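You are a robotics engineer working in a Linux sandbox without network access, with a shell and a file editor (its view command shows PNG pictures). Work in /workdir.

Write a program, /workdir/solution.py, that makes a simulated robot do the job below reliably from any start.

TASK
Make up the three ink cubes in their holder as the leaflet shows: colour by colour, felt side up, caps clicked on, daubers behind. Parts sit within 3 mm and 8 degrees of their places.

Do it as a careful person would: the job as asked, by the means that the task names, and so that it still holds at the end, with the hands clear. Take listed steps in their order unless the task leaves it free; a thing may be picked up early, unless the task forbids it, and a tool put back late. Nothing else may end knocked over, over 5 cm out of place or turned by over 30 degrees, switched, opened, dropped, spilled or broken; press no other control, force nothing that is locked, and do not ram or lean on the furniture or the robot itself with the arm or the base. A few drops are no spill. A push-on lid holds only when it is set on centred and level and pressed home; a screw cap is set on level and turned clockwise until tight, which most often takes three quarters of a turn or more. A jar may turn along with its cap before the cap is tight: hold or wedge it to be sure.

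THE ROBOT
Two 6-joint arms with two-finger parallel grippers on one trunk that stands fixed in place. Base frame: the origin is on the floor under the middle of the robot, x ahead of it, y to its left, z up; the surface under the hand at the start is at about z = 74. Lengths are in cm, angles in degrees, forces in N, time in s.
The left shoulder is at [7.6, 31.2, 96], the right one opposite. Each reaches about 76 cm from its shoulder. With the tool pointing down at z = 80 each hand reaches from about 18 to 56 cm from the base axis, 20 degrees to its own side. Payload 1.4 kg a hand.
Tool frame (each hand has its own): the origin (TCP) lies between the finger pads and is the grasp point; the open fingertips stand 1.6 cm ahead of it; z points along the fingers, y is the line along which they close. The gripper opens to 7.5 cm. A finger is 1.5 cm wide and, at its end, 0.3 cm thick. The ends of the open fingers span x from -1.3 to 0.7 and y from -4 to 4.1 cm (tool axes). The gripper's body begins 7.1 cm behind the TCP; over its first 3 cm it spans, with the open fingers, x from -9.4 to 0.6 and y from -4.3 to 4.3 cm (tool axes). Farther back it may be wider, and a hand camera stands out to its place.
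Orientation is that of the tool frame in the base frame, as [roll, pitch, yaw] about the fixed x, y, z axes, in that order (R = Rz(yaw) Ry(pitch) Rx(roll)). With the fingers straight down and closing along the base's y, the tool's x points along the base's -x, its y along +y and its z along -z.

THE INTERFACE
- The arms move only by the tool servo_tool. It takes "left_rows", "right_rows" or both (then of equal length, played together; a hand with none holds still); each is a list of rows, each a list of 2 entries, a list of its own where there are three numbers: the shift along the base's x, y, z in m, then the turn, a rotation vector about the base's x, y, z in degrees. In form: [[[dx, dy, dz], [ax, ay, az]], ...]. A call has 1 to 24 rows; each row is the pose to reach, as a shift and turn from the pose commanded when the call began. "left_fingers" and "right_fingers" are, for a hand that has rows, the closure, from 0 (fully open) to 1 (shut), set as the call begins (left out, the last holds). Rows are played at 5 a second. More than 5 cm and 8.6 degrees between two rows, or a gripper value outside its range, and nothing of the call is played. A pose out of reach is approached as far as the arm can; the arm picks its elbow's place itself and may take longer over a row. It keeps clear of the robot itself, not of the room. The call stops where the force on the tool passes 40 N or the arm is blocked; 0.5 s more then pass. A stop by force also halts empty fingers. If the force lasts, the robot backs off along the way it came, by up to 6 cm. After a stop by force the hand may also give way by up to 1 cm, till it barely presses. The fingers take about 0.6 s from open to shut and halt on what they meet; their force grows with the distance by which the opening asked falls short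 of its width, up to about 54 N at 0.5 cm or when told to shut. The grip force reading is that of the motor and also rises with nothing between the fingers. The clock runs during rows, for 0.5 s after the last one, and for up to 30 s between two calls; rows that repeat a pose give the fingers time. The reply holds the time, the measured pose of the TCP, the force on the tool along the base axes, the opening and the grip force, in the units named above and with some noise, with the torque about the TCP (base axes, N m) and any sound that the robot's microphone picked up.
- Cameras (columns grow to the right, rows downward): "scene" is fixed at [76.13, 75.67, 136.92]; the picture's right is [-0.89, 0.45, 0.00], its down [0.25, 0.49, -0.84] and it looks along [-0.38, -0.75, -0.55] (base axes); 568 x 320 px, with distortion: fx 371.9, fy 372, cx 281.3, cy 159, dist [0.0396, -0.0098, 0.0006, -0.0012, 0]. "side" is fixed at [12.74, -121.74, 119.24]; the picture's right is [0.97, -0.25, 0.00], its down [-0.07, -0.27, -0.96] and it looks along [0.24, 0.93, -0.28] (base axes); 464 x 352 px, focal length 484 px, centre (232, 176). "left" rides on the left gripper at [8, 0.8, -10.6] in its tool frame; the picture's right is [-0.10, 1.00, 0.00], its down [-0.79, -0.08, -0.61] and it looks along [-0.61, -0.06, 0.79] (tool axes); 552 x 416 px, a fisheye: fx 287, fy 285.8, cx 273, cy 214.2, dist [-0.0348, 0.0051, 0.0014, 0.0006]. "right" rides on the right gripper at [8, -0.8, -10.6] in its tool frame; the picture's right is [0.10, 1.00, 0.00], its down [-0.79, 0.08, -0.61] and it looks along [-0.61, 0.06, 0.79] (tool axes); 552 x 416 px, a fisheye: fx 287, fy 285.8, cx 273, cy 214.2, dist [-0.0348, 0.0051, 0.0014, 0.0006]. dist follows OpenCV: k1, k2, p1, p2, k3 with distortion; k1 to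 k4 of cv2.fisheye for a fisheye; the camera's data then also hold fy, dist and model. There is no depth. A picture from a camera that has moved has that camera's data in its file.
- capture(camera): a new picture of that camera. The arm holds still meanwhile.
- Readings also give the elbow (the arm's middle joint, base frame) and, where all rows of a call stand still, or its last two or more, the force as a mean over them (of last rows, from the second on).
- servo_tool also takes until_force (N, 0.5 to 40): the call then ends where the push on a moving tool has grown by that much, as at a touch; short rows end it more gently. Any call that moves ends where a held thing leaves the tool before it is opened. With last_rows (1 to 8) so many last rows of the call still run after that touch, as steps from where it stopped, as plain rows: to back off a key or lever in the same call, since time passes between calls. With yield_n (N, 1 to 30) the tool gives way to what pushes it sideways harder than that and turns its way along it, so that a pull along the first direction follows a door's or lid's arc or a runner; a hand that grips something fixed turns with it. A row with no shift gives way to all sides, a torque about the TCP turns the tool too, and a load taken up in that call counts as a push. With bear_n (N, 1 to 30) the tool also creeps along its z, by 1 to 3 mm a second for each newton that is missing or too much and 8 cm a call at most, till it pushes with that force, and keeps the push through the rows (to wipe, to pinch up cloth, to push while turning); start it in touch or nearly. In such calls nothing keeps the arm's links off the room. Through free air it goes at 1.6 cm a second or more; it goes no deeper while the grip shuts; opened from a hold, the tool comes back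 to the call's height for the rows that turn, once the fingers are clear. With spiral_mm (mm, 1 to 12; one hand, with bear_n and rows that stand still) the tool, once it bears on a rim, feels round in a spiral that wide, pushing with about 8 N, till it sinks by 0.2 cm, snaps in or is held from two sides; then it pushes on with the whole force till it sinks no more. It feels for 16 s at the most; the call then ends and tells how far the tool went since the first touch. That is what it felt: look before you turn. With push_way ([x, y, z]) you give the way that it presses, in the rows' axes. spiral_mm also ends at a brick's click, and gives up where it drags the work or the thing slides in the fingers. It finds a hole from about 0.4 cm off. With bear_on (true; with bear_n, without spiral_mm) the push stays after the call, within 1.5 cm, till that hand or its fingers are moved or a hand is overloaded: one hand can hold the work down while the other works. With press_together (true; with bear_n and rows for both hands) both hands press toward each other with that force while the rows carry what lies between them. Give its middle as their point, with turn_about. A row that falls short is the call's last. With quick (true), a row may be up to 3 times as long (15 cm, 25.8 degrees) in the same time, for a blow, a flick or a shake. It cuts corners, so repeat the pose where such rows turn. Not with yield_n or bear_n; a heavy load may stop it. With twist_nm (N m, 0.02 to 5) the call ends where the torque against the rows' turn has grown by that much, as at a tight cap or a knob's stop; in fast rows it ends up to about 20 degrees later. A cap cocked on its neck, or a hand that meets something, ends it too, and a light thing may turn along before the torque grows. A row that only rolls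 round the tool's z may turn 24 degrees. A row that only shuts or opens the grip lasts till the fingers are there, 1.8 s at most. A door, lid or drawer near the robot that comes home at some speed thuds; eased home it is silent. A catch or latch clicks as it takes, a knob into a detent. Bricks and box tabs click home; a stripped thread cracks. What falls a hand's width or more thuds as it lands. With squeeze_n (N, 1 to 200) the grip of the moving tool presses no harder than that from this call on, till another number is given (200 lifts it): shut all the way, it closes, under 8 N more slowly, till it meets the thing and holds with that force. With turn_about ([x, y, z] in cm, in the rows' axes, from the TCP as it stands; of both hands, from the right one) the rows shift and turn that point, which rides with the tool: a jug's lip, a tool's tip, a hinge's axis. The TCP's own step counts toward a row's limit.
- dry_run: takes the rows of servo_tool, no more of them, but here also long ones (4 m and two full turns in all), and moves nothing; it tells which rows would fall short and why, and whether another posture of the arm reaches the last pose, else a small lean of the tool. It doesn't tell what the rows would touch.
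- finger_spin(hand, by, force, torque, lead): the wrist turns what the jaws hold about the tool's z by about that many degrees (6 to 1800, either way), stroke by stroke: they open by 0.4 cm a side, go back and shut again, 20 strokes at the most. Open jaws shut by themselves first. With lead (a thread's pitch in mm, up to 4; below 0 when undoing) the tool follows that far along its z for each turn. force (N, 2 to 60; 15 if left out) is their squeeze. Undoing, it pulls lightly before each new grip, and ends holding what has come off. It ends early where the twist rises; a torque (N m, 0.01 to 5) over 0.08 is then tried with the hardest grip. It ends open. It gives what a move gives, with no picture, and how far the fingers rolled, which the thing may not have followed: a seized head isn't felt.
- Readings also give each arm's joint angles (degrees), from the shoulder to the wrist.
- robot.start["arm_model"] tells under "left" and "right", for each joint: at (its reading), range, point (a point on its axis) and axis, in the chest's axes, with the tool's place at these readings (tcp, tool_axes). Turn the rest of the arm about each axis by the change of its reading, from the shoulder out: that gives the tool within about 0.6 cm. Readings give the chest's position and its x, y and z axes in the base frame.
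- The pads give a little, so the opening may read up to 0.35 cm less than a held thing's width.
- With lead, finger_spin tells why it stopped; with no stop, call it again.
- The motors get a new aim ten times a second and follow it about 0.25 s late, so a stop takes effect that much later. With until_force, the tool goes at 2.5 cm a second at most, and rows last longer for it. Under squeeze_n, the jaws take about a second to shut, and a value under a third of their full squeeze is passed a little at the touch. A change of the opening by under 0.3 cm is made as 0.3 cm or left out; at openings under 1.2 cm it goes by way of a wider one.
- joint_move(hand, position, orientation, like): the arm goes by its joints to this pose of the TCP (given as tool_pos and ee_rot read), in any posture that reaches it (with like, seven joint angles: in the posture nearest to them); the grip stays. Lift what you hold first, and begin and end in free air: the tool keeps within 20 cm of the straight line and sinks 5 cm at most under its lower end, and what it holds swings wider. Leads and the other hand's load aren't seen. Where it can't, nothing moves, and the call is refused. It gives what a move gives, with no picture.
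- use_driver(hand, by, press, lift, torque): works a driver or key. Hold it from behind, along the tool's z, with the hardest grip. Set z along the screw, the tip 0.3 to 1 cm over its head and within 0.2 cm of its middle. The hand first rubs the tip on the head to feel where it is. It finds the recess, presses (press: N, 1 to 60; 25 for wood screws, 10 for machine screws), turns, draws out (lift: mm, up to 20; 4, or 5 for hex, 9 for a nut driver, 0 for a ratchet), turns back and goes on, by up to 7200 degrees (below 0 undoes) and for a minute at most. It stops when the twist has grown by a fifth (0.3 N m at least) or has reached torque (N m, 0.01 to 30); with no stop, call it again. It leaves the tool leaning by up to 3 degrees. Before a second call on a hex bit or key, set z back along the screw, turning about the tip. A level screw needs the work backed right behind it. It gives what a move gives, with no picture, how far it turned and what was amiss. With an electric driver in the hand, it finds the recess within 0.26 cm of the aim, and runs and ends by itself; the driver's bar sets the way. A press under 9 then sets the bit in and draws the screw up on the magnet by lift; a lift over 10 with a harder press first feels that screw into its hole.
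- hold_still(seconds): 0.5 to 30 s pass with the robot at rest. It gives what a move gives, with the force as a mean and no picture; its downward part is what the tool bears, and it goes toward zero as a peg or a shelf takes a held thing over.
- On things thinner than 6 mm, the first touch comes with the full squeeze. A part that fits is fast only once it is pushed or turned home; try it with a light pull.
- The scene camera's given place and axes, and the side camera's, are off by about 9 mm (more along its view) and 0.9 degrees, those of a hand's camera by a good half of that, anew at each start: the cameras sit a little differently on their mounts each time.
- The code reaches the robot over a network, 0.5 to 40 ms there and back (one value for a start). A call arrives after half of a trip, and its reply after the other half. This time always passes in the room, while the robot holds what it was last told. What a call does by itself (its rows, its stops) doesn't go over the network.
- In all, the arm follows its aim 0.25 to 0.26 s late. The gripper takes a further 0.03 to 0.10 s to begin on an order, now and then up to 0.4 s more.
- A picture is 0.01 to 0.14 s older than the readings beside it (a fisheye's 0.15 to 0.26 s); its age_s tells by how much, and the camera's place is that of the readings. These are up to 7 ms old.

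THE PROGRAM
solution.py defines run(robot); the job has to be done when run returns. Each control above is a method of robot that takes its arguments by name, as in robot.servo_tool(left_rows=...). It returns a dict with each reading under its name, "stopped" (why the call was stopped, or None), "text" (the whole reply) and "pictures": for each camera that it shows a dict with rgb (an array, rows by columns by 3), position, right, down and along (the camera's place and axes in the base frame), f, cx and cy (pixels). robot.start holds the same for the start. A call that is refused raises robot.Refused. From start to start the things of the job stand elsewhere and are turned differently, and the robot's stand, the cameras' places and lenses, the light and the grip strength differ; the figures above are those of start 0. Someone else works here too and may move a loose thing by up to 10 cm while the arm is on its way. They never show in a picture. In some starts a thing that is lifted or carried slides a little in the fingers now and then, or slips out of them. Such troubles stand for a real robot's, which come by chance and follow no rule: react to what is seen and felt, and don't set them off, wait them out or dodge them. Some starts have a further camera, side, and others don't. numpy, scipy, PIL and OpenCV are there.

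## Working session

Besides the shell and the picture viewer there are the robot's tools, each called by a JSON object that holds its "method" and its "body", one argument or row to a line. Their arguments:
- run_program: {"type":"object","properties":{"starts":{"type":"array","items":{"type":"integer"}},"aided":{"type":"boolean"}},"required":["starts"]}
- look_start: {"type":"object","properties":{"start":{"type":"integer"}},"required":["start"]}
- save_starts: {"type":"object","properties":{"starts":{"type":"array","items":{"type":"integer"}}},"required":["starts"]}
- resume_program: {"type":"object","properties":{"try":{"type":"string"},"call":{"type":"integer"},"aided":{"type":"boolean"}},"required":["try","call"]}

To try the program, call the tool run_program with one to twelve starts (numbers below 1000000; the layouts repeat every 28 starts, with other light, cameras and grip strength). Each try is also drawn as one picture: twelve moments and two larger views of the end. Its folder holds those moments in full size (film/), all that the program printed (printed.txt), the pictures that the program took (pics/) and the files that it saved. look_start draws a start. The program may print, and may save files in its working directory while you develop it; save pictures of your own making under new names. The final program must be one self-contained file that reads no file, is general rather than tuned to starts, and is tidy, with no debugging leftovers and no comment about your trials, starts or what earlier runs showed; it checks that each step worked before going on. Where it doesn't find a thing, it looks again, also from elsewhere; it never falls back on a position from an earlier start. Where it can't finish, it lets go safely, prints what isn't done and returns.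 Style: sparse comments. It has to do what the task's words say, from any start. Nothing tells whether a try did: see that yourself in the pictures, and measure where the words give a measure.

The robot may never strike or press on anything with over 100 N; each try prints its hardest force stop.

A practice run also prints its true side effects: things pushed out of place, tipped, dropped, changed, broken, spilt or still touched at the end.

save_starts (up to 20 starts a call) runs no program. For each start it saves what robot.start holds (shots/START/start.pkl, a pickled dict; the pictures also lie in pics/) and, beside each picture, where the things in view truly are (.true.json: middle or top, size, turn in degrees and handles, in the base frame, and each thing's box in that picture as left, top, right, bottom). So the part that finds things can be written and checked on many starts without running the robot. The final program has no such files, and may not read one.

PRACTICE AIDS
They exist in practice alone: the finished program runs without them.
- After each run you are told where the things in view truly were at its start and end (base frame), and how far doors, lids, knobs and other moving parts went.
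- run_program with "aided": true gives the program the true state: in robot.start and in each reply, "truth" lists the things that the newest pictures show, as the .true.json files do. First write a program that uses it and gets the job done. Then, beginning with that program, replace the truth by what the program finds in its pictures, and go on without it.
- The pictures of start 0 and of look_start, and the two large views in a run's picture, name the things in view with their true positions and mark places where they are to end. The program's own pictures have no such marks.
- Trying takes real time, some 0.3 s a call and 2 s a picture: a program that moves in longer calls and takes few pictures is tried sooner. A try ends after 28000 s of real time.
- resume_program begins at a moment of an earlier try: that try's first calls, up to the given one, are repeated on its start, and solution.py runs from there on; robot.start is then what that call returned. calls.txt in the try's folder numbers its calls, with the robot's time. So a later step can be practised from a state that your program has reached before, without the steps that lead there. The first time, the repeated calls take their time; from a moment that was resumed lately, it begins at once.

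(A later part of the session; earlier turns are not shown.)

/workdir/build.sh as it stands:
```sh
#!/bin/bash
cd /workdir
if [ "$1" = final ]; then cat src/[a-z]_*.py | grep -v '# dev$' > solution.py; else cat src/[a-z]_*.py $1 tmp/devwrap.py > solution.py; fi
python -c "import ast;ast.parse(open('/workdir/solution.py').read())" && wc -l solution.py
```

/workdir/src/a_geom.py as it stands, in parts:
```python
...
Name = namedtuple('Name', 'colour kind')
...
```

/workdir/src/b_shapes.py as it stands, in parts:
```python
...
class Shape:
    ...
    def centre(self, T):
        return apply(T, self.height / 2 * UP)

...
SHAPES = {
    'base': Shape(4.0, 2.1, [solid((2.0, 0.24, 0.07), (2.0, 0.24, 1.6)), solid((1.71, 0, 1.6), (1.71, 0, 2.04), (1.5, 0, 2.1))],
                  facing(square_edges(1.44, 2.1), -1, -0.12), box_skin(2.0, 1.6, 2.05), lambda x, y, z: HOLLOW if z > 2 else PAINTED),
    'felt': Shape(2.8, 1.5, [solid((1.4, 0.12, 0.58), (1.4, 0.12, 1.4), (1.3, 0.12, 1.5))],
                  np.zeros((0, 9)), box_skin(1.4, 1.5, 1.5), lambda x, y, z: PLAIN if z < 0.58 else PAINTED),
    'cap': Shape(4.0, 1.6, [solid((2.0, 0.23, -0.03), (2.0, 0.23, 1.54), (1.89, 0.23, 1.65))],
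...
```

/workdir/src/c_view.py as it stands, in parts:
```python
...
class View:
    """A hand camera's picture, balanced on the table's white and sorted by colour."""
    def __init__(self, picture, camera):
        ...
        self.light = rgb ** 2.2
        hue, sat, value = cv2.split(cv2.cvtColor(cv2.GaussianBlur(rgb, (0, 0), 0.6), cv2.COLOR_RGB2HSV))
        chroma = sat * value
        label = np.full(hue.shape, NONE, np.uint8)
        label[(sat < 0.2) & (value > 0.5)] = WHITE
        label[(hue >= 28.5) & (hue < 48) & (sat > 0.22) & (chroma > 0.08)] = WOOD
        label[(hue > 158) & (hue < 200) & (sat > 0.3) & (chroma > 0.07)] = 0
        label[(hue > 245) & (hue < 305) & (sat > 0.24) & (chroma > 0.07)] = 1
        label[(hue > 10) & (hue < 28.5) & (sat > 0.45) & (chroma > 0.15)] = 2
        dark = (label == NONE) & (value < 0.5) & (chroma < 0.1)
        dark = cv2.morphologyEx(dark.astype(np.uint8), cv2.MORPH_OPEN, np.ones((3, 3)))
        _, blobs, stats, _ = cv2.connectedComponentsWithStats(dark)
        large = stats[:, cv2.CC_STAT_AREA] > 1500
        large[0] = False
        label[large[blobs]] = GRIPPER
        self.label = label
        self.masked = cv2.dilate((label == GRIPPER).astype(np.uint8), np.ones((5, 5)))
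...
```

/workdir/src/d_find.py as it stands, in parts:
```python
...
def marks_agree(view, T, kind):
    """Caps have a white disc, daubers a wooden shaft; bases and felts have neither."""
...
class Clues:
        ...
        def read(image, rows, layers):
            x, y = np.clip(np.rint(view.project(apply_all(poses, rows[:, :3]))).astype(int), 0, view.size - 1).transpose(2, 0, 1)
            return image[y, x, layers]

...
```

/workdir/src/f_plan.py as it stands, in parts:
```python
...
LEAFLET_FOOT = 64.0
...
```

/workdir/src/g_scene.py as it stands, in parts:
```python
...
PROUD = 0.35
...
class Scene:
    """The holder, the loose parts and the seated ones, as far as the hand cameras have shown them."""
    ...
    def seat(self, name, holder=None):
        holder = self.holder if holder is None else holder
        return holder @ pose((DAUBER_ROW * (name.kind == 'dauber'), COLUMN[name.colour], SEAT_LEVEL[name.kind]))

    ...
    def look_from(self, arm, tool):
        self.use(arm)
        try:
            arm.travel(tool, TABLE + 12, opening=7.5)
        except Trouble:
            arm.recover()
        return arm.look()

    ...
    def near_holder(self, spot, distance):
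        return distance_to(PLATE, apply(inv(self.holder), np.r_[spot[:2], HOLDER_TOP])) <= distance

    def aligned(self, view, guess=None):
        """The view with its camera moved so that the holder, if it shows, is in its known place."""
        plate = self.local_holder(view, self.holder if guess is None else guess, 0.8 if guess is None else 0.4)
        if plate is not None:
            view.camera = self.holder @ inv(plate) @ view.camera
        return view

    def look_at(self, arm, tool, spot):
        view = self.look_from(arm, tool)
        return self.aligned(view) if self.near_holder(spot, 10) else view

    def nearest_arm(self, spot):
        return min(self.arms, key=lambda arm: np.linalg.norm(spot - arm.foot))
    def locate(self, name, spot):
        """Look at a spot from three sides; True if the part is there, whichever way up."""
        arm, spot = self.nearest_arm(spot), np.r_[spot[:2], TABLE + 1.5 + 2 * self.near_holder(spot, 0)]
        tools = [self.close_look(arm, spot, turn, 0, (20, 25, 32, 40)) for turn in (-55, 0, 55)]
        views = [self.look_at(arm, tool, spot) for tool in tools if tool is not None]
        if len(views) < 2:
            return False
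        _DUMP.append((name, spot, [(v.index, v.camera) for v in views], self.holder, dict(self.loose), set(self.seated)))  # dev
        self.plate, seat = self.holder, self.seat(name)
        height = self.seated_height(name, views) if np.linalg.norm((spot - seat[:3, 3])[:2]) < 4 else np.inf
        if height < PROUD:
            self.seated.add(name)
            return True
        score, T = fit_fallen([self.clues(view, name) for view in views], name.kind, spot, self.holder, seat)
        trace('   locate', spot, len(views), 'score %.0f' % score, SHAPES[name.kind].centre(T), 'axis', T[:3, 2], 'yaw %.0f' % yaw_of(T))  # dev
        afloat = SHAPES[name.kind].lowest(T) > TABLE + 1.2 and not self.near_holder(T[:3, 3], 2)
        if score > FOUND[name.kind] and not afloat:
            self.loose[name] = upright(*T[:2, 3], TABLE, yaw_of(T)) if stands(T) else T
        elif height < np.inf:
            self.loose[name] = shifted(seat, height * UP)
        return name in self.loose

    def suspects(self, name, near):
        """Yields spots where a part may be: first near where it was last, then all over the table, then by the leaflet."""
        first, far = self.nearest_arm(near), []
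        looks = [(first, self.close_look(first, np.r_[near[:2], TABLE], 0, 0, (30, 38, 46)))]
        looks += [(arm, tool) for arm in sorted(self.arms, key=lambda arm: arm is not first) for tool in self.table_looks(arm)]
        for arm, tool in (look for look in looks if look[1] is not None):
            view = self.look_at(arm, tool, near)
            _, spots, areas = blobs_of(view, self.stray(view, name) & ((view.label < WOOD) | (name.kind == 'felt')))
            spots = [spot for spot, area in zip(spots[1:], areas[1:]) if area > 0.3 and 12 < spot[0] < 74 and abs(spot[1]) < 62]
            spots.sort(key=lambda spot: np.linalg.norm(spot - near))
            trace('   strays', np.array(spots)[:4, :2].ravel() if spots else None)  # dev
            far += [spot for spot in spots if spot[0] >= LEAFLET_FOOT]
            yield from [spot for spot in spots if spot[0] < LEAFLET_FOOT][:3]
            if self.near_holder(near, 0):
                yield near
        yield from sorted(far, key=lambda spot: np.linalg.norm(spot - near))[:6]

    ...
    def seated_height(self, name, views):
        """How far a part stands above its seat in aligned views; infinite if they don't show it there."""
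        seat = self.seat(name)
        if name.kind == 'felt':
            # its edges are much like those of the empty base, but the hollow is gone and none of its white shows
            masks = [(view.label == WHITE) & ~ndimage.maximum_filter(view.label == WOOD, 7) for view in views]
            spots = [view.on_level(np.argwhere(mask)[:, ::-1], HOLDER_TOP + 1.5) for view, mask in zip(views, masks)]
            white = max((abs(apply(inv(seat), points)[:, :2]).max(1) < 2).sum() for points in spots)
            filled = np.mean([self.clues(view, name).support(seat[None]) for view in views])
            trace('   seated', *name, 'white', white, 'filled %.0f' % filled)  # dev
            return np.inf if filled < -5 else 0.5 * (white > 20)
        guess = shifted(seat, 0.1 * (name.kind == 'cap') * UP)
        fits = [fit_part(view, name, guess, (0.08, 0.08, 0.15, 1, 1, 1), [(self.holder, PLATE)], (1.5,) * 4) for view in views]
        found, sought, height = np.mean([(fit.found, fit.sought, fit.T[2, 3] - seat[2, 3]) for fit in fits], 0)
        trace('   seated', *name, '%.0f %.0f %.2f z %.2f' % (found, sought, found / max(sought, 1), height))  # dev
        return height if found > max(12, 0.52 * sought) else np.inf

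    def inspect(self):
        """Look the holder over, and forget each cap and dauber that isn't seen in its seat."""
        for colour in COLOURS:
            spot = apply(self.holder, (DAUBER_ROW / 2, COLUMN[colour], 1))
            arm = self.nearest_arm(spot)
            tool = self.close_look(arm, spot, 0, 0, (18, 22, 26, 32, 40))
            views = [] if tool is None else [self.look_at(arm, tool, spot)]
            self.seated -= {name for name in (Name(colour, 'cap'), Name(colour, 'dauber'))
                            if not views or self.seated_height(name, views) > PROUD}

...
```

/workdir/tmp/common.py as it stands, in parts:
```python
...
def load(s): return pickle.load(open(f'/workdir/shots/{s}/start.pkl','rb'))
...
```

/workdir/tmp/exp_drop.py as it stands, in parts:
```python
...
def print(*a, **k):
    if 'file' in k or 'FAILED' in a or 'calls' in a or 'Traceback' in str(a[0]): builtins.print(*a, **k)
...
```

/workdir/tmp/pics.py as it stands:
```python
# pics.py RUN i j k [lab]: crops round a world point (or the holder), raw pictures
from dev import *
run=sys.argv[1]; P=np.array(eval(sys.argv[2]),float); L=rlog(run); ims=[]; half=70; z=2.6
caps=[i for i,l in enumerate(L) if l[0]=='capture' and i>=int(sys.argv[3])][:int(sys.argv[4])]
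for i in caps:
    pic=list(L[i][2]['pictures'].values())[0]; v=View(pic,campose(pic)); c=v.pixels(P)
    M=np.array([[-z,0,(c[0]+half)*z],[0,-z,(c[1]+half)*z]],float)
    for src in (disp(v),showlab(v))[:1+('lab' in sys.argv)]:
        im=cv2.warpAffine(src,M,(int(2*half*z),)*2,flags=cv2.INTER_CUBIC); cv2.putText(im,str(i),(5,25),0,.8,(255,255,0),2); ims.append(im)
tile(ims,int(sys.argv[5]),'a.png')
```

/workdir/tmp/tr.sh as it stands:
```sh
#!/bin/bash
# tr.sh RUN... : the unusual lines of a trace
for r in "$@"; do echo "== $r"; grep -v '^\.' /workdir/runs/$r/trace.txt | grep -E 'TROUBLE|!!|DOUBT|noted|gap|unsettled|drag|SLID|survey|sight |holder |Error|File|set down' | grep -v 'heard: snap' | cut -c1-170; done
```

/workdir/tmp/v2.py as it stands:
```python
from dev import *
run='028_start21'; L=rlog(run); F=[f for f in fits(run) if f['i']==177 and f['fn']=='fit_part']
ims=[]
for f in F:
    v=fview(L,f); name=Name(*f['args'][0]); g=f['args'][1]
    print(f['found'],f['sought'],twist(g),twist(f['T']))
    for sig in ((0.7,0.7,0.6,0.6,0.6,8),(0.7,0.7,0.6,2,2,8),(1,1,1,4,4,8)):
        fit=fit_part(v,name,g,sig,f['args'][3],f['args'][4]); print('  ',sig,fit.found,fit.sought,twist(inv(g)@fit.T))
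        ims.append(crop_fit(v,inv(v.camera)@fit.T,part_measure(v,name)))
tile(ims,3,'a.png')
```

```bash
cd /workdir; python - <<'E'
p='src/c_view.py'; s=open(p).read()
s=s.replace("label[(hue > 10) & (hue < 28.5) & (sat > 0.45) & (chroma > 0.15)] = 2","label[(hue > 10) & (hue < 28.5) & (sat > np.where(hue < 23, 0.33, 0.45)) & (chroma > 0.15)] = 2")
open(p,'w').write(s)
p='src/g_scene.py'; s=open(p).read()
s=s.replace("""    def look_at(self, arm, tool, spot):
        view = self.look_from(arm, tool)
        return self.aligned(view) if self.near_holder(spot, 10) else view

""","")
s=s.replace("""        views = [self.look_at(arm, tool, spot) for tool in tools if tool is not None]
        if len(views) < 2:
            return False
""","""        views = [self.look_from(arm, tool) for tool in tools if tool is not None]
        views = list(map(self.aligned, views)) if self.near_holder(spot, 10) else views
        if len(views) < 2:
            return False
""")
s=s.replace("""            view = self.look_at(arm, tool, near)
""","""            view = self.aligned(self.look_from(arm, tool))
""")
s=s.replace("12 < spot[0] < 74 and","12 < spot[0] < 82 and")
s=s.replace("""            far += [spot for spot in spots if spot[0] >= LEAFLET_FOOT]
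            yield from [spot for spot in spots if spot[0] < LEAFLET_FOOT][:3]
""","""            far += [spot for spot in spots if spot[0] >= LEAFLET_FOOT]
            yield from [spot for spot in spots if spot[0] < LEAFLET_FOOT or np.linalg.norm(spot - near) < 4][:3]
""")
s=s.replace("views = [] if tool is None else [self.look_at(arm, tool, spot)]","views = [] if tool is None else [self.aligned(self.look_from(arm, tool))]")
s=s.replace("""        return height if found > max(12, 0.52 * sought) else np.inf
""","""        marked = np.mean([marks_agree(view, seat, name.kind) for view in views]) > 0.78
        return height if marked and found > max(12, 0.52 * sought) else np.inf
""")
s=s.replace("""found / max(sought, 1), height))  # dev""","""found / max(sought, 1), height), '%.2f' % np.mean([marks_agree(view, seat, name.kind) for view in views]))  # dev""")
open(p,'w').write(s)
E
cd tmp; python v2.py; cat ds.py; cat > sh.py <<'E'
from dev import *
import dev
D=pickle.load(open('ds.pkl','rb'))
TR=[]
dev.trace=lambda *a,**k: TR.append(' '.join(map(str,a[1:])))
for k,d in enumerate(D):
    if not d['truth'] or d['name'][1]=='felt': continue
    sc=Scene([]); sc.holder=sc.plate=d['holder']; sc.loose={Name(*k):v for k,v in d['loose'].items()}; sc.seated={Name(*k) for k in d['seated']}
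    name=Name(*d['name']); S=sc.seat(name); t=d['truth']
    if np.linalg.norm((d['spot']-S[:3,3])[:2])>4: continue
    del TR[:]
    h=sc.seated_height(name,[View(p,c) for p,c in d['pics']]); e=t['centre']-SHAPES[name.kind].centre(S)
    ins=t['tilt']<3 and abs(e[2])<.3 and np.linalg.norm(e)<.8
    print(k,'IN' if ins else '--','%.2f'%h,TR[0],np.round(e,1),t['tilt'],'WRONG'*bool(ins!=(h<PROUD)))
E
python sh.py | sort -k5,5 -k2,2 | cut -c1-90
```

```text
36 54 [ 76.34 -28.73  74.     0.     0.    30.  ] [ 76.91 -29.08  73.21   0.12   0.02  25.85]
   (0.7, 0.7, 0.6, 0.6, 0.6, 8) 59 60 [ 0.05 -0.24 -0.26  0.1   0.12 -4.1 ]
   (0.7, 0.7, 0.6, 2, 2, 8) 56 57 [ 0.05 -0.24 -0.26  0.26  0.35 -4.17]
   (1, 1, 1, 4, 4, 8) 55 56 [ 0.04 -0.24 -0.27  0.25  0.42 -4.21]
37 54 [ 76.58 -29.15  73.82   0.     0.    26.2 ] [ 76.93 -29.08  73.19   0.06  -0.02  25.93]
   (0.7, 0.7, 0.6, 0.6, 0.6, 8) 59 60 [ 0.03  0.25 -0.09  0.08  0.13 -0.32]
   (0.7, 0.7, 0.6, 2, 2, 8) 56 57 [ 0.03  0.25 -0.09  0.17  0.44 -0.45]
   (1, 1, 1, 4, 4, 8) 55 56 [ 0.03  0.25 -0.09  0.15  0.5  -0.47]
# ds.py RUN... : add the locate calls of runs to ds.pkl
from dev import *
import os
KEY={'base':'cube base','felt':'felt insert','cap':'cube cap','dauber':'ink dauber'}
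D=pickle.load(open('ds.pkl','rb')) if os.path.exists('ds.pkl') else []
for run in sys.argv[1:]:
    L=rlog(run)
    for name,spot,views,holder,loose,seated in pickle.load(open(f'../runs/{run}/dump.pkl','rb')):
        tr=None
        for i in [v[0] for v in views][::-1]+list(range(views[0][0]-1,views[0][0]-8,-1)):
            tr=next((t for t in L[i][2].get('truth',[]) if t['name']==name[0]+' '+KEY[name[1]]),None)
            if tr: break
        pics=[({k:v for k,v in list(L[i][2]['pictures'].values())[0].items()},cam) for i,cam in views]
        D.append(dict(run=run,i=views[-1][0],name=name,spot=spot,pics=pics,holder=holder,loose=loose,seated=seated,truth=tr))
pickle.dump(D,open('ds.pkl','wb'))
for k,d in enumerate(D):
    t=d['truth']
    print(k,d['run'][4:],d['i'],*d['name'],len(d['pics']),np.round(d['spot'],1),*((t['centre'],t['tilt'],'MISS'*int(np.linalg.norm((np.array(t['centre'])-d['spot'])[:2])>5)) if t else ('?',)),end=' | ' if k%2==0 else '\n')
0 -- inf teal base 10 26 0.40 z 0.08 0.93 [-1.8 -0.3  0.8] 0 
122 -- inf orange base 16 32 0.50 z -0.06 0.89 [-1.1 -1.7  0.8] 0 
151 -- inf teal base 19 41 0.46 z -0.03 0.90 [ 0.2 -2.   0.8] 0 
160 -- inf purple base 13 27 0.47 z 0.02 1.00 [0.9 0.3 0.8] 0 
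172 -- inf purple base 25 54 0.46 z -0.08 1.00 [-0.   0.3  0.6] 8 
175 -- inf orange base 12 51 0.24 z -0.04 1.00 [0.8 1.5 0.8] 0 
208 -- inf orange base 11 34 0.34 z -0.09 1.00 [-0.9 -1.2  0.8] 0 
3 -- inf purple base 15 40 0.38 z 0.01 0.90 [1.9 0.7 0.8] 0 
40 -- inf teal base 15 43 0.34 z -0.08 1.00 [-0.1  0.7  0.7] 8 
42 -- inf purple base 11 26 0.42 z -0.03 1.00 [-1.2 -1.2  0.8] 0 
83 -- inf teal base 16 34 0.48 z 0.02 0.68 [-0.5 -2.2  0.8] 0 
87 -- inf purple base 28 51 0.54 z -0.03 0.50 [1.6 3.6 0.8] 0 
93 -- inf orange base 15 36 0.42 z 0.03 1.00 [-0.1 -0.1  0.4] 12 
153 IN 0.03 teal base 28 46 0.60 z 0.03 1.00 [-0.1 -0.1  0.1] 0 
155 IN 0.01 teal base 29 46 0.64 z 0.01 1.00 [-0.1 -0.2  0.1] 0 
157 IN 0.02 teal base 27 46 0.58 z 0.02 1.00 [-0.1 -0.1  0.1] 0 
162 IN 0.07 purple base 15 26 0.58 z 0.07 1.00 [-0.2  0.   0.1] 0 
164 IN 0.08 purple base 18 27 0.66 z 0.08 1.00 [-0.2  0.   0.1] 0 
166 IN 0.05 purple base 17 27 0.62 z 0.05 1.00 [-0.2  0.   0.1] 0 
171 IN -0.01 teal base 31 49 0.64 z -0.01 1.00 [-0.2  0.3  0.1] 0 
174 IN -0.01 purple base 33 51 0.65 z -0.01 1.00 [-0.3  0.3  0.1] 0 
205 IN 0.05 teal base 25 44 0.57 z 0.05 1.00 [-0.1  0.2  0.1] 0 
207 IN 0.02 purple base 20 29 0.70 z 0.02 1.00 [-0.1  0.2  0.1] 0 
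210 IN -0.02 orange base 26 36 0.72 z -0.02 1.00 [-0.1  0.2  0.1] 0 
105 -- inf teal cap 17 82 0.21 z 0.17 0.50 [-1.9  0.5  0.1] 35 
107 -- inf purple cap 22 83 0.27 z 0.11 0.77 [ 6.9 -1.6 -0.9] 180 
144 -- inf orange cap 27 88 0.31 z 0.12 0.60 [-0.2  0.9  0.6] 22 
145 -- inf orange cap 24 87 0.27 z 0.13 0.58 [-0.2  1.   0.6] 23 
194 -- inf orange cap 18 87 0.21 z -0.05 0.79 [-0.9 -0.2  0.7] 22 
29 -- inf orange cap 21 81 0.26 z 0.13 0.73 [-0.2 -0.9  0.2] 10 
68 -- inf purple cap 19 86 0.22 z 0.14 0.72 [-0.8 -0.2 -0.9] 0 
70 -- inf orange cap 23 87 0.26 z 0.09 0.50 [0.2 1.9 0.1] 35 
189 IN 0.17 teal cap 73 90 0.81 z 0.17 1.00 [-0.1  0.4  0.2] 0 
193 IN 0.27 purple cap 69 91 0.76 z 0.27 1.00 [-0.1  0.4  0.2] 0 
224 IN 0.19 teal cap 66 87 0.76 z 0.19 1.00 [-0.1  0.2  0.2] 0 
229 IN 0.09 orange cap 72 89 0.81 z 0.09 1.00 [-0.   0.2  0.2] 0 
117 -- inf orange dauber 1 32 0.04 z 0.00 1.00 [-0.6 -1.2 -0.7] 84 
147 -- inf teal dauber 10 31 0.31 z 0.01 1.00 [15.5 -4.2 -2.6] 88 
149 -- inf purple dauber 8 29 0.26 z -0.01 1.00 [-0.4 -1.2 -0.7] 84 
196 -- inf teal dauber 6 29 0.20 z -0.02 1.00 [-3.2 -3.4  0.7] 0 
198 -- inf purple dauber 5 34 0.15 z -0.01 1.00 [-0.1  1.8 -0.7] 84 
238 -- inf orange dauber 1 36 0.03 z 0.01 1.00 [-0.1 -2.5 -0.6] 87 
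34 -- inf purple dauber 6 34 0.18 z -0.01 1.00 [ 0.7 -1.1 -0.7] 84 
39 -- inf orange dauber 5 37 0.14 z -0.03 1.00 [ 0.9 -3.9  0.7] 0 
76 -- inf purple dauber 5 37 0.14 z -0.03 1.00 [-1.5  0.1 -0.7] 84 
201 IN 0.00 purple dauber 31 33 0.96 z 0.00 0.96 [-0.2  0.4  0. ] 0 
204 IN 0.07 orange dauber 26 37 0.69 z 0.07 1.00 [-0.3  0.5  0. ] 0 
232 IN 0.02 teal dauber 30 30 0.98 z 0.02 1.00 [-0.1  0.2  0. ] 0 
236 IN -0.01 purple dauber 31 33 0.94 z -0.01 1.00 [-0.2  0.1  0. ] 0 
243 IN -0.01 orange dauber 25 33 0.76 z -0.01 0.97 [-0.1  0.2  0. ] 0 
```

```bash
cd /workdir; tmp/tr.sh 028_start{5,6,9,3,7}; grep -B14 -A8 'in the way' runs/028_start5/trace.txt | cut -c1-180
```

```text
== 028_start5
   63 survey [ 46.91 -15.41  76.00   0.00   0.00  -0.38] 12 sights 7 17 tips 2
   90    DOUBT
  107    holder 14 14 [ 0.12  0.36  0.15  0.09 -0.06  0.05]
  109    holder 22 32 [ 0.14  0.31  0.15  0.02  0.41 -0.07]
  157    holder 40 44 [ 0.01 -0.10 -0.06 -0.16  0.10 -0.09]
  247   set down left [33.86 -7.81 76.33] heading -54 pitch 15
  251    noted orange dauber [61.10  0.34 74.00] was [59.45  1.79 74.00] 0.15
  301    holder 30 30 [-0.00 -0.11 -0.11 -0.00  0.04  0.06]
  303    holder 51 59 [-0.26  0.00  0.22 -0.08 -0.30  0.02]
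  422    holder 118 149 [ 0.23 -0.07 -0.53  0.14 -0.14  0.09]
  424    holder 121 147 [ 0.31 -0.09 -0.53  0.22 -0.00  0.11]
  433       unsettled 0.73 0.55
  433   TROUBLE something is in the way
  443       gap 0.73 0.59
  444   set down left [31.61  2.42 78.15] heading -47 pitch 40
  445       gap 0.86 0.59
== 028_start6
   57 survey [ 52.02 -15.44  76.00   0.00   0.00  -0.91] 12 sights 7 17 tips 2
  173   set down right [29.73  7.57 76.55] heading 58 pitch 35
  217       gap 0.96 1.00
  218   set down right [29.67  7.47 76.45] heading 58 pitch 44
  219       gap 0.71 0.41
  277   set down left [28.31  0.23 76.31] heading -144 pitch 26
  337    holder 52 52 [-0.09 -0.16 -0.14 -0.12 -0.35  0.13]
  339    holder 52 52 [-0.04 -0.19 -0.14 -0.15 -0.28  0.05]
  368       gap 0.70 0.40
  373    noted orange dauber [56.21 11.94 74.00] was [54.95 12.93 74.00] 0.18
  375    holder 37 41 [0.06 0.16 0.03 0.04 0.27 0.18]
  465   set down left [29.76  0.30 78.26] heading -51 pitch 25
  504       unsettled 0.11 0.21
== 028_start9
   59 survey [46.99 -0.10 76.00  0.00  0.00 -0.15] 12 sights 9 18 tips 2
   65    holder 58 63 [-0.30  0.17  0.12  0.11  0.47 -0.23]
  176       gap 0.72 0.82
  178       gap 0.81 1.04
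== 028_start3
   52 survey [51.82 20.33 76.00  0.00  0.00  0.15] 12 sights 10 15 tips 2
  115   set down right [31.66 -0.39 76.60] heading 49 pitch 35
  116       gap 0.72 0.46
  120    noted teal dauber [47.05 18.20 74.00] was [45.19 15.63 74.00] 0.17
  120    noted purple dauber [48.51 -6.51 74.00] was [47.22 -7.45 74.00] 0.34
  134    noted teal dauber [45.17 15.45 74.00] was [47.05 18.20 74.00] 0.28
  160   drag right [66.51 -1.28 74.00]
  169       gap 1.05 1.02
  191       gap 0.82 0.61
  192   set down right [31.61 -2.42 76.50] heading 47 pitch 40
  193       gap 0.71 0.33
  197    noted purple dauber [49.47 -6.30 74.00] was [47.56 -7.51 74.00] 0.26
  259    holder 44 44 [-0.00 -0.10  0.08 -0.20  0.39  0.12]
  262    holder 51 51 [-0.07 -0.24  0.11 -0.26  0.67  0.29]
  266    held 17 43 [-0.16  0.03 -0.31 -0.03  0.23  0.43] | slid 26 33 [-0.16  0.02  0.27  0.08  6.49 -0.03] SLID w 2.71
  266   set down left [29.61  0.49 76.45] heading -51 pitch 44
  267       gap 0.77 0.52
  271    noted purple dauber [49.23 -8.75 74.00] was [49.47 -6.30 74.00] 0.19
  341    noted purple dauber [47.27 -7.18 74.00] was [49.23 -8.75 74.00] 0.46
  343    holder 42 42 [ 0.11 -0.01  0.07 -0.24  0.24  0.03]
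  461       gap 0.82 0.61
  462   set down left [27.79  0.54 78.15] heading -69 pitch 40
  477    sight 41 50 [ 0.08  0.02  0.37 -0.94 -0.10 69.98] z 74.37
  479    sight 45 55 [ 0.05 -0.01 -0.03 -0.68  0.48  0.16] z 74.34
== 028_start7
   63 survey [ 51.89 -10.36  76.00   0.00   0.00  -0.31] 12 sights 7 17 tips 2
   92   drag left [76.81 17.37 74.00]
  101       gap 0.75 0.75
  106       gap 0.81 0.80
  120       gap 0.83 0.69
  121    sight 59 70 [ 0.27 -0.57 -0.07  0.47 -0.07  0.69] z 73.56
  135       gap 0.70 0.69
  142       gap 0.72 0.89
  144       gap 0.78 0.34
  148    noted purple base [68.00 23.36 74.00] was [68.57 24.16 72.77] 0.53
  160   set down left [28.41  0.30 76.60] heading -144 pitch 35
  215    held 31 73 [-0.04 -0.03 -0.13  0.03 -0.00 -0.04] | slid 68 73 [ 0.02 -0.02 -0.22 -0.26 -1.63 -0.16] SLID w 3.91
  261   set down left [28.00 -0.00 76.55] heading -54 pitch -0
  312   set down right [ 47.41 -43.80  76.45] heading -18 pitch 44
  368       gap 0.74 0.69
  369   set down left [28.42  0.31 76.25] heading -144 pitch 35
  397    held 61 83 [-0.04 -0.01 -0.15 -0.10 -0.14  0.11] | slid 79 82 [ 0.07 -0.01 -0.28 -0.45 -3.05 -0.01] SLID w 3.95
  426    holder 53 54 [-0.08 -0.44  0.06  0.11 -0.12  0.25]
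. 422    sight 50 51 [ 0.33 -0.19 -0.42 -0.03  0.16 -1.11] z 73.58
. 423       gap 0.22 0.47
  424    holder 121 147 [ 0.31 -0.09 -0.53  0.22 -0.00  0.11]
. 424    sight 56 58 [ 0.08 -0.04 -0.04 -0.02  0.13  3.91] z 73.54
. 425       gap 0.32 0.28
. 426       gap 0.37 0.56
. 427       gap 0.14 0.22
. 428       gap 0.38 0.37
. 429       gap 0.32 0.19
. 430       gap 0.64 0.56
. 431       gap 0.13 0.30
. 432       gap 0.36 0.39
. 433       gap 0.49 0.41
  433       unsettled 0.73 0.55
  433   TROUBLE something is in the way
  434   pick left [60.57  1.00 77.69] heading -27 pitch 40 open 4.0 cost 3.2
. 435       gap 0.44 0.31
. 436       gap 0.42 0.50
. 437       gap 0.11 0.27
. 438    holder 102 107 [ 0.07  0.01 -0.43  0.09 -0.48  0.26]
. 438    sight 59 59 [-0.29  0.26  0.20  0.07  0.05  3.83] z 73.74
. 439       gap 0.21 0.41
. 440    holder 100 101 [ 0.09  0.05 -0.34 -0.17 -0.05  0.28]
```

```bash
cd /workdir; sed -i 's/^DOUBT = .*/DOUBT = 0.3/' tmp/exp_drop.py; ./build.sh tmp/exp_drop.py
```

```text
1854 solution.py
```

{"method": "run_program", "body": {
  "starts": [4,25,14,17],
  "aided": true
}}

```text
start 4: the program ran to its end; ended at 1034 s after 516 calls; force stops 0; side effects: none; picture: runs/029_start4/film.png
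truly, at the start (base frame, cm): orange cube base middle [31.4, 3.0, 75.0], turned -74.0 degrees; orange felt insert middle [62.3, -20.0, 74.7], turned -44.0 degrees; orange ink dauber middle [51.7, 31.2, 76.4], turned -70.0 degrees; purple cube base middle [30.9, 25.9, 75.0], turned 85.0 degrees; purple felt insert middle [57.8, -2.4, 74.7], turned 159.0 degrees; purple ink dauber middle [48.0, -31.7, 76.4], turned -58.0 degrees; teal cube base middle [60.7, 17.1, 75.0], turned -36.0 degrees; teal felt insert middle [43.8, -23.4, 74.7], turned 105.0 degrees; teal ink dauber middle [56.2, -7.2, 76.4], turned -113.0 degrees; orange cube cap middle [51.8, 22.1, 74.8], turned -91.0 degrees; purple cube cap middle [48.9, -17.7, 74.8], turned -78.0 degrees; teal cube cap middle [63.7, 30.3, 74.8], turned -109.0 degrees
truly, at the end (base frame, cm): orange cube base middle [46.8, 7.5, 76.4], turned 0.0 degrees; orange felt insert middle [62.3, -20.0, 74.7], turned -44.0 degrees; orange ink dauber middle [51.7, 31.2, 76.4], turned -70.0 degrees; purple cube base middle [46.8, -0.1, 76.4], turned 90.0 degrees; purple felt insert middle [57.8, -2.4, 74.7], turned 159.0 degrees; purple ink dauber middle [48.0, -31.7, 76.4], turned -58.0 degrees; teal cube base middle [46.8, -7.6, 76.4], turned 0.0 degrees; teal felt insert middle [46.7, -7.6, 77.4], turned 180.0 degrees; teal ink dauber middle [56.2, -7.2, 76.4], turned -113.0 degrees; orange cube cap middle [51.8, 22.1, 74.8], turned -91.0 degrees; purple cube cap middle [48.9, -17.7, 74.8], turned -78.0 degrees; teal cube cap middle [63.7, 30.3, 74.8], turned -109.0 degrees
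FAILED purple felt
calls 517 pics 137 cpu 92

start 25: the program ran to its end; ended at 1848 s after 941 calls; force stops 0; side effects: none; picture: runs/029_start25/film.png
truly, at the start (base frame, cm): orange cube base middle [29.4, 4.4, 75.0], turned -152.0 degrees; orange felt insert middle [59.1, -9.0, 74.7], turned -77.0 degrees; orange ink dauber middle [46.1, 15.7, 76.4], turned -124.0 degrees; purple cube base middle [47.9, 34.9, 75.0], turned 161.0 degrees; purple felt insert middle [60.7, 0.7, 74.7], turned -168.0 degrees; purple ink dauber middle [31.4, -20.3, 76.4], turned -69.0 degrees; teal cube base middle [36.4, -4.7, 75.0], turned 177.0 degrees; teal felt insert middle [66.9, -15.9, 74.7], turned 170.0 degrees; teal ink dauber middle [49.4, -23.2, 76.4], turned -64.0 degrees; orange cube cap middle [52.3, 22.7, 74.8], turned -76.0 degrees; purple cube cap middle [39.1, -16.6, 74.8], turned 70.0 degrees; teal cube cap middle [61.8, 18.5, 74.8], turned 97.0 degrees
truly, at the end (base frame, cm): orange cube base middle [46.8, 7.5, 76.3], turned 0.0 degrees; orange felt insert middle [46.8, 7.5, 77.4], turned 0.0 degrees; orange ink dauber middle [46.1, 15.7, 76.4], turned -124.0 degrees; purple cube base middle [46.8, 0.0, 76.3], turned 180.0 degrees; purple felt insert middle [46.7, 0.1, 77.4], turned 0.0 degrees; purple ink dauber middle [31.4, -20.3, 76.4], turned -69.0 degrees; teal cube base middle [46.7, -7.5, 76.3], turned 90.0 degrees; teal felt insert middle [46.7, -7.5, 77.4], turned -1.0 degrees; teal ink dauber middle [67.9, 1.7, 75.1], turned 180.0 degrees; orange cube cap middle [46.8, 7.5, 77.7], turned 0.0 degrees; purple cube cap middle [46.8, 0.0, 77.7], turned 90.0 degrees; teal cube cap middle [46.7, -7.5, 77.7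], turned 0.0 degrees
FAILED teal dauber
calls 942 pics 222 cpu 119

start 14: the program ran to its end; ended at 2090 s after 1016 calls; force stops 0; side effects: none; picture: runs/029_start14/film.png
truly, at the start (base frame, cm): orange cube base middle [30.3, -27.3, 75.0], turned 36.0 degrees; orange felt insert middle [50.6, -31.7, 74.7], turned 27.0 degrees; orange ink dauber middle [42.0, 16.0, 76.4], turned -88.0 degrees; purple cube base middle [32.5, -11.3, 75.0], turned 164.0 degrees; purple felt insert middle [60.2, 27.1, 74.7], turned 170.0 degrees; purple ink dauber middle [31.0, -20.0, 76.4], turned -48.0 degrees; teal cube base middle [29.1, 15.4, 75.0], turned 60.0 degrees; teal felt insert middle [61.0, -12.3, 74.7], turned 39.0 degrees; teal ink dauber middle [52.4, -25.7, 76.4], turned -74.0 degrees; orange cube cap middle [50.8, 23.6, 74.8], turned -90.0 degrees; purple cube cap middle [43.1, -25.4, 74.8], turned -77.0 degrees; teal cube cap middle [53.5, 16.2, 74.8], turned -104.0 degrees
truly, at the end (base frame, cm): orange cube base middle [46.8, 2.5, 76.3], turned 180.0 degrees; orange felt insert middle [46.8, 2.6, 77.4], turned 0.0 degrees; orange ink dauber middle [42.0, 16.0, 76.4], turned -88.0 degrees; purple cube base middle [46.7, -5.1, 76.3], turned 180.0 degrees; purple felt insert middle [46.8, -5.0, 77.4], turned 90.0 degrees; purple ink dauber middle [59.9, -10.8, 75.1], turned -134.0 degrees; teal cube base middle [46.8, -12.5, 76.3], turned 0.0 degrees; teal felt insert middle [46.9, -12.5, 77.4], turned -90.0 degrees; teal ink dauber middle [52.6, -12.5, 77.7], turned -90.0 degrees; orange cube cap middle [46.8, 2.5, 77.7], turned -90.0 degrees; purple cube cap middle [46.7, -5.1, 77.7], turned 180.0 degrees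; teal cube cap middle [46.8, -12.5, 77.7], turned 0.0 degrees
FAILED purple dauber
calls 1017 pics 229 cpu 147

start 17: the program ran to its end; ended at 2641 s after 1339 calls; force stops 0; side effects: none; picture: runs/029_start17/film.png
truly, at the start (base frame, cm): orange cube base middle [59.4, -26.5, 75.0], turned 78.0 degrees; orange felt insert middle [58.3, 1.4, 74.7], turned 122.0 degrees; orange ink dauber middle [49.1, 23.0, 76.4], turned -110.0 degrees; purple cube base middle [39.3, -3.2, 75.0], turned 65.0 degrees; purple felt insert middle [35.7, 8.5, 74.7], turned -180.0 degrees; purple ink dauber middle [37.8, -36.7, 76.4], turned -22.0 degrees; teal cube base middle [57.3, 36.4, 75.0], turned 161.0 degrees; teal felt insert middle [45.5, -33.7, 74.7], turned 123.0 degrees; teal ink dauber middle [53.5, -20.8, 76.4], turned -104.0 degrees; orange cube cap middle [39.7, 16.9, 74.8], turned -68.0 degrees; purple cube cap middle [42.2, -19.4, 74.8], turned -122.0 degrees; teal cube cap middle [68.4, 18.3, 74.8], turned -65.0 degrees
truly, at the end (base frame, cm): orange cube base middle [46.8, 2.5, 76.3], turned 90.0 degrees; orange felt insert middle [46.8, 2.6, 77.4], turned 180.0 degrees; orange ink dauber middle [52.6, 2.5, 77.7], turned -176.0 degrees; purple cube base middle [46.8, -5.0, 76.3], turned 180.0 degrees; purple felt insert middle [46.7, -5.1, 77.4], turned 0.0 degrees; purple ink dauber middle [52.5, -5.0, 77.7], turned -154.0 degrees; teal cube base middle [46.8, -12.5, 76.3], turned 90.0 degrees; teal felt insert middle [46.8, -12.5, 77.4], turned -90.0 degrees; teal ink dauber middle [52.5, -12.6, 77.7], turned 136.0 degrees; orange cube cap middle [46.8, 2.5, 77.7], turned -90.0 degrees; purple cube cap middle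 [46.8, -5.0, 77.7], turned -90.0 degrees; teal cube cap middle [46.8, -12.5, 77.7], turned -180.0 degrees
calls 1340 pics 302 cpu 160
```

```bash
cd /workdir; for a in "4 purple.felt" "25 teal.dauber" "14 purple.dauber"; do set -- $a; echo "== $a"; awk "/[0-9] $2\$/{f=1} f" runs/029_start$1/trace.txt | grep -v '^\.' | grep -v ' gap ' | cut -c1-170 | head -34; done
```

```text
== 4 purple.felt
  393 purple felt
  393   pick right [57.47 -2.09 76.59] heading -9 pitch 30 open 4.6 cost 4.2
  396   TROUBLE the grip has to be planned anew
  397   pick right [57.84 -2.71 76.61] heading 68 pitch 30 open 4.0 cost 7.3
  402    sight 0 0 [ 0.00  0.00  0.00  0.00 -0.00  0.00] z 74.07
  402   TROUBLE it is not where it was
  406    strays [ 57.63  -2.55  54.45 -11.42  73.46 -11.56  77.51  -2.32]
  415       fits 28/0 28/0 25/5 25/6 24/8 10/90
  415    locate [57.63 -2.55 75.50] 3 score 28 [57.88 -2.33 74.75] axis [0.00 0.00 1.00] yaw 68
  415    TRUTH ([57.8, -2.4, 74.7], 159.0, 0) True
  415   pick right [57.71 -2.75 76.59] heading 68 pitch 30 open 3.5 cost 9.0
  421    sight 0 0 [-0.00  0.00  0.00 -0.00  0.00  0.00] z 74.04
  421   TROUBLE it is not where it was
  425    strays [ 57.61  -2.55  54.47 -11.43  73.25 -11.57  77.07  -2.38]
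  434       fits 28/0 28/0 25/6 25/5 25/4 9/90
  434    locate [57.61 -2.55 75.50] 3 score 28 [57.89 -2.31 74.75] axis [0.00 0.00 1.00] yaw 67
  434    TRUTH ([57.8, -2.4, 74.7], 159.0, 0) True
  434   pick right [57.72 -2.73 76.59] heading 67 pitch 30 open 3.5 cost 10.3
  439    sight 0 0 [ 0.00  0.00  0.00 -0.00 -0.00  0.00] z 74.01
  439   TROUBLE it is not where it was
  443    strays [ 57.61  -2.57  54.46 -11.43  73.77 -11.53  77.71  -2.35]
  452       fits 29/0 28/0 25/7 25/8 25/9 10/90
  452    locate [57.61 -2.57 75.50] 3 score 29 [57.91 -2.33 74.75] axis [0.00 0.00 1.00] yaw 68
  452    TRUTH ([57.8, -2.4, 74.7], 159.0, 0) True
  452   pick right [57.73 -2.75 76.59] heading 68 pitch 30 open 3.5 cost 11.9
  458    sight 0 0 [-0.00 -0.00  0.00 -0.00 -0.00 -0.00] z 73.93
  458   TROUBLE it is not where it was
  462    strays [ 57.62  -2.55  54.44 -11.41  73.30 -11.58  77.27  -2.36]
  471       fits 29/0 29/0 25/5 25/6 25/9 10/90
  471    locate [57.62 -2.55 75.50] 3 score 29 [57.89 -2.36 74.75] axis [0.00 0.00 1.00] yaw 71
  471    TRUTH ([57.8, -2.4, 74.7], 159.0, 0) True
  471   pick right [57.74 -2.78 76.59] heading 71 pitch 30 open 3.5 cost 13.9
  476    sight 0 0 [ 0.00  0.00 -0.00 -0.00  0.00  0.00] z 73.98
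  476   TROUBLE it is not where it was
== 25 teal.dauber
  872 teal dauber
  874   pick right [ 49.10 -23.54  78.27] heading 15 pitch 20 open 4.0 cost 2.5
  885   DROP seat [53.37 -7.58 79.54]
  889    strays [67.70  3.57 77.22 -4.88 79.82 14.81]
  900    seated teal dauber 6 37 0.17 z 0.04 1.00
  900       fits -1/108 -1/134 -1/109 -21/90 -22/90 -30/0
  900    locate [53.40 -7.59 77.50] 3 score -1 [61.43 -4.01 85.00] axis [-0.41  0.86 -0.30] yaw 125
  900    TRUTH ([67.9, 1.7, 75.1], 180.0, 88) False
  904    holder 0 0 [ 0.03 -0.42 -0.47 -0.62  0.35  1.01]
  904    strays [79.20 14.99]
  906    holder 28 32 [ 0.03  0.00 -0.37 -0.03  0.67  0.34]
  906    strays [74.63 -3.86 78.01 -1.61 78.00 16.07]
  908    strays [77.83 -1.20 80.06 19.43]
  910    strays [67.63  3.58 77.34 -4.04 79.74 16.07]
  912    strays [67.61  3.49 77.75 -5.64 80.18 13.48]
  914    strays [67.71  3.55]
  917    holder 0 0 [-0.38  0.52 -0.24 -1.15  0.53 -0.38]
  917    strays None
  919    holder 23 30 [-0.01 -0.00 -0.37 -0.06  0.49 -0.22]
  919    strays [ 66.83   5.29  74.28  -9.72  77.81 -12.92  78.31   5.59]
  921    strays [ 67.69   3.80  75.93 -12.09  79.86 -15.82]
  923    strays [ 67.62   3.58  77.41 -11.05  80.06   7.64]
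  925    strays [67.50  3.56 77.86 -9.04]
  927    strays [67.17  3.56]
  938       fits 41/90 40/90 37/87 36/88 36/87 -12/0
  938    locate [67.17  3.56 75.50] 3 score 41 [68.15  1.78 75.00] axis [-0.01  1.00  0.00] yaw 91
  938    TRUTH ([67.9, 1.7, 75.1], 180.0, 88) True
  938   TROUBLE it lies out of reach
  938   TROUBLE it lies out of reach
  938   TROUBLE it lies out of reach
  938   TROUBLE it lies out of reach
  938   TROUBLE it lies out of reach
  938   TROUBLE it lies out of reach
  938   TROUBLE it lies out of reach
== 14 purple.dauber
  987 purple dauber
  987   pick right [ 31.04 -21.30  78.27] heading 30 pitch 20 open 4.0 cost 3.0
 1001   DROP holder [55.21 -9.50 81.20]
 1004    strays [ 61.25 -12.28  76.66  -3.25  73.46 -22.47  81.24 -23.57]
 1013       fits 47/90 46/90 42/87 42/89 42/90 -6/0
 1013    locate [ 61.25 -12.28  75.50] 3 score 47 [ 60.10 -10.86  75.00] axis [ 0.73 -0.68  0.00] yaw -43
 1013    TRUTH ([59.9, -10.8, 75.1], -134.0, 88) True
 1013   TROUBLE it lies out of reach
 1013   TROUBLE it lies out of reach
 1013   TROUBLE it lies out of reach
 1013   TROUBLE it lies out of reach
 1013   TROUBLE it lies out of reach
 1013   TROUBLE it lies out of reach
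 1013   TROUBLE it lies out of reach
 1013   TROUBLE it lies out of reach
 1013   FAILED purple dauber
```

```bash
cd /workdir/tmp; sed -n '/[0-9] purple felt$/,$p' ../runs/029_start4/trace.txt | head -22 | cut -c1-150; python pics.py 029_start4 "(57.8,-2.4,75)" 394 4 4
```

```text
  393 purple felt
  393   pick right [57.47 -2.09 76.59] heading -9 pitch 30 open 4.6 cost 4.2
. 394       gap 0.28 0.31
. 395       gap 0.18 0.41
. 396    holder 139 139 [ 0.01  0.04  0.04  0.08 -0.07  0.02]
. 396    sight 36 37 [ -0.11  -0.11   0.02  -0.13   0.16 -12.91] z 74.02
  396   TROUBLE the grip has to be planned anew
  397   pick right [57.84 -2.71 76.61] heading 68 pitch 30 open 4.0 cost 7.3
. 398       gap 0.04 0.33
. 399       gap 0.13 0.48
. 400    holder 162 163 [ 0.02  0.17  0.00  0.07  0.08 -0.06]
. 400    sight 25 25 [-0.01  0.04  0.05  0.11  0.03  0.68] z 74.07
. 401       gap 0.16 0.29
. 402    holder 144 146 [-0.03  0.13  0.00  0.18  0.03 -0.10]
  402    sight 0 0 [ 0.00  0.00  0.00  0.00 -0.00  0.00] z 74.07
  402   TROUBLE it is not where it was
. 404       gap 0.38 0.39
. 405       gap 0.33 0.46
. 406    holder 212 212 [ 0.01  0.08 -0.00  0.01 -0.14  0.09]
  406    strays [ 57.63  -2.55  54.45 -11.42  73.46 -11.56  77.51  -2.32]
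. 407       gap 0.33 0.45
. 408       gap 0.12 0.44
```

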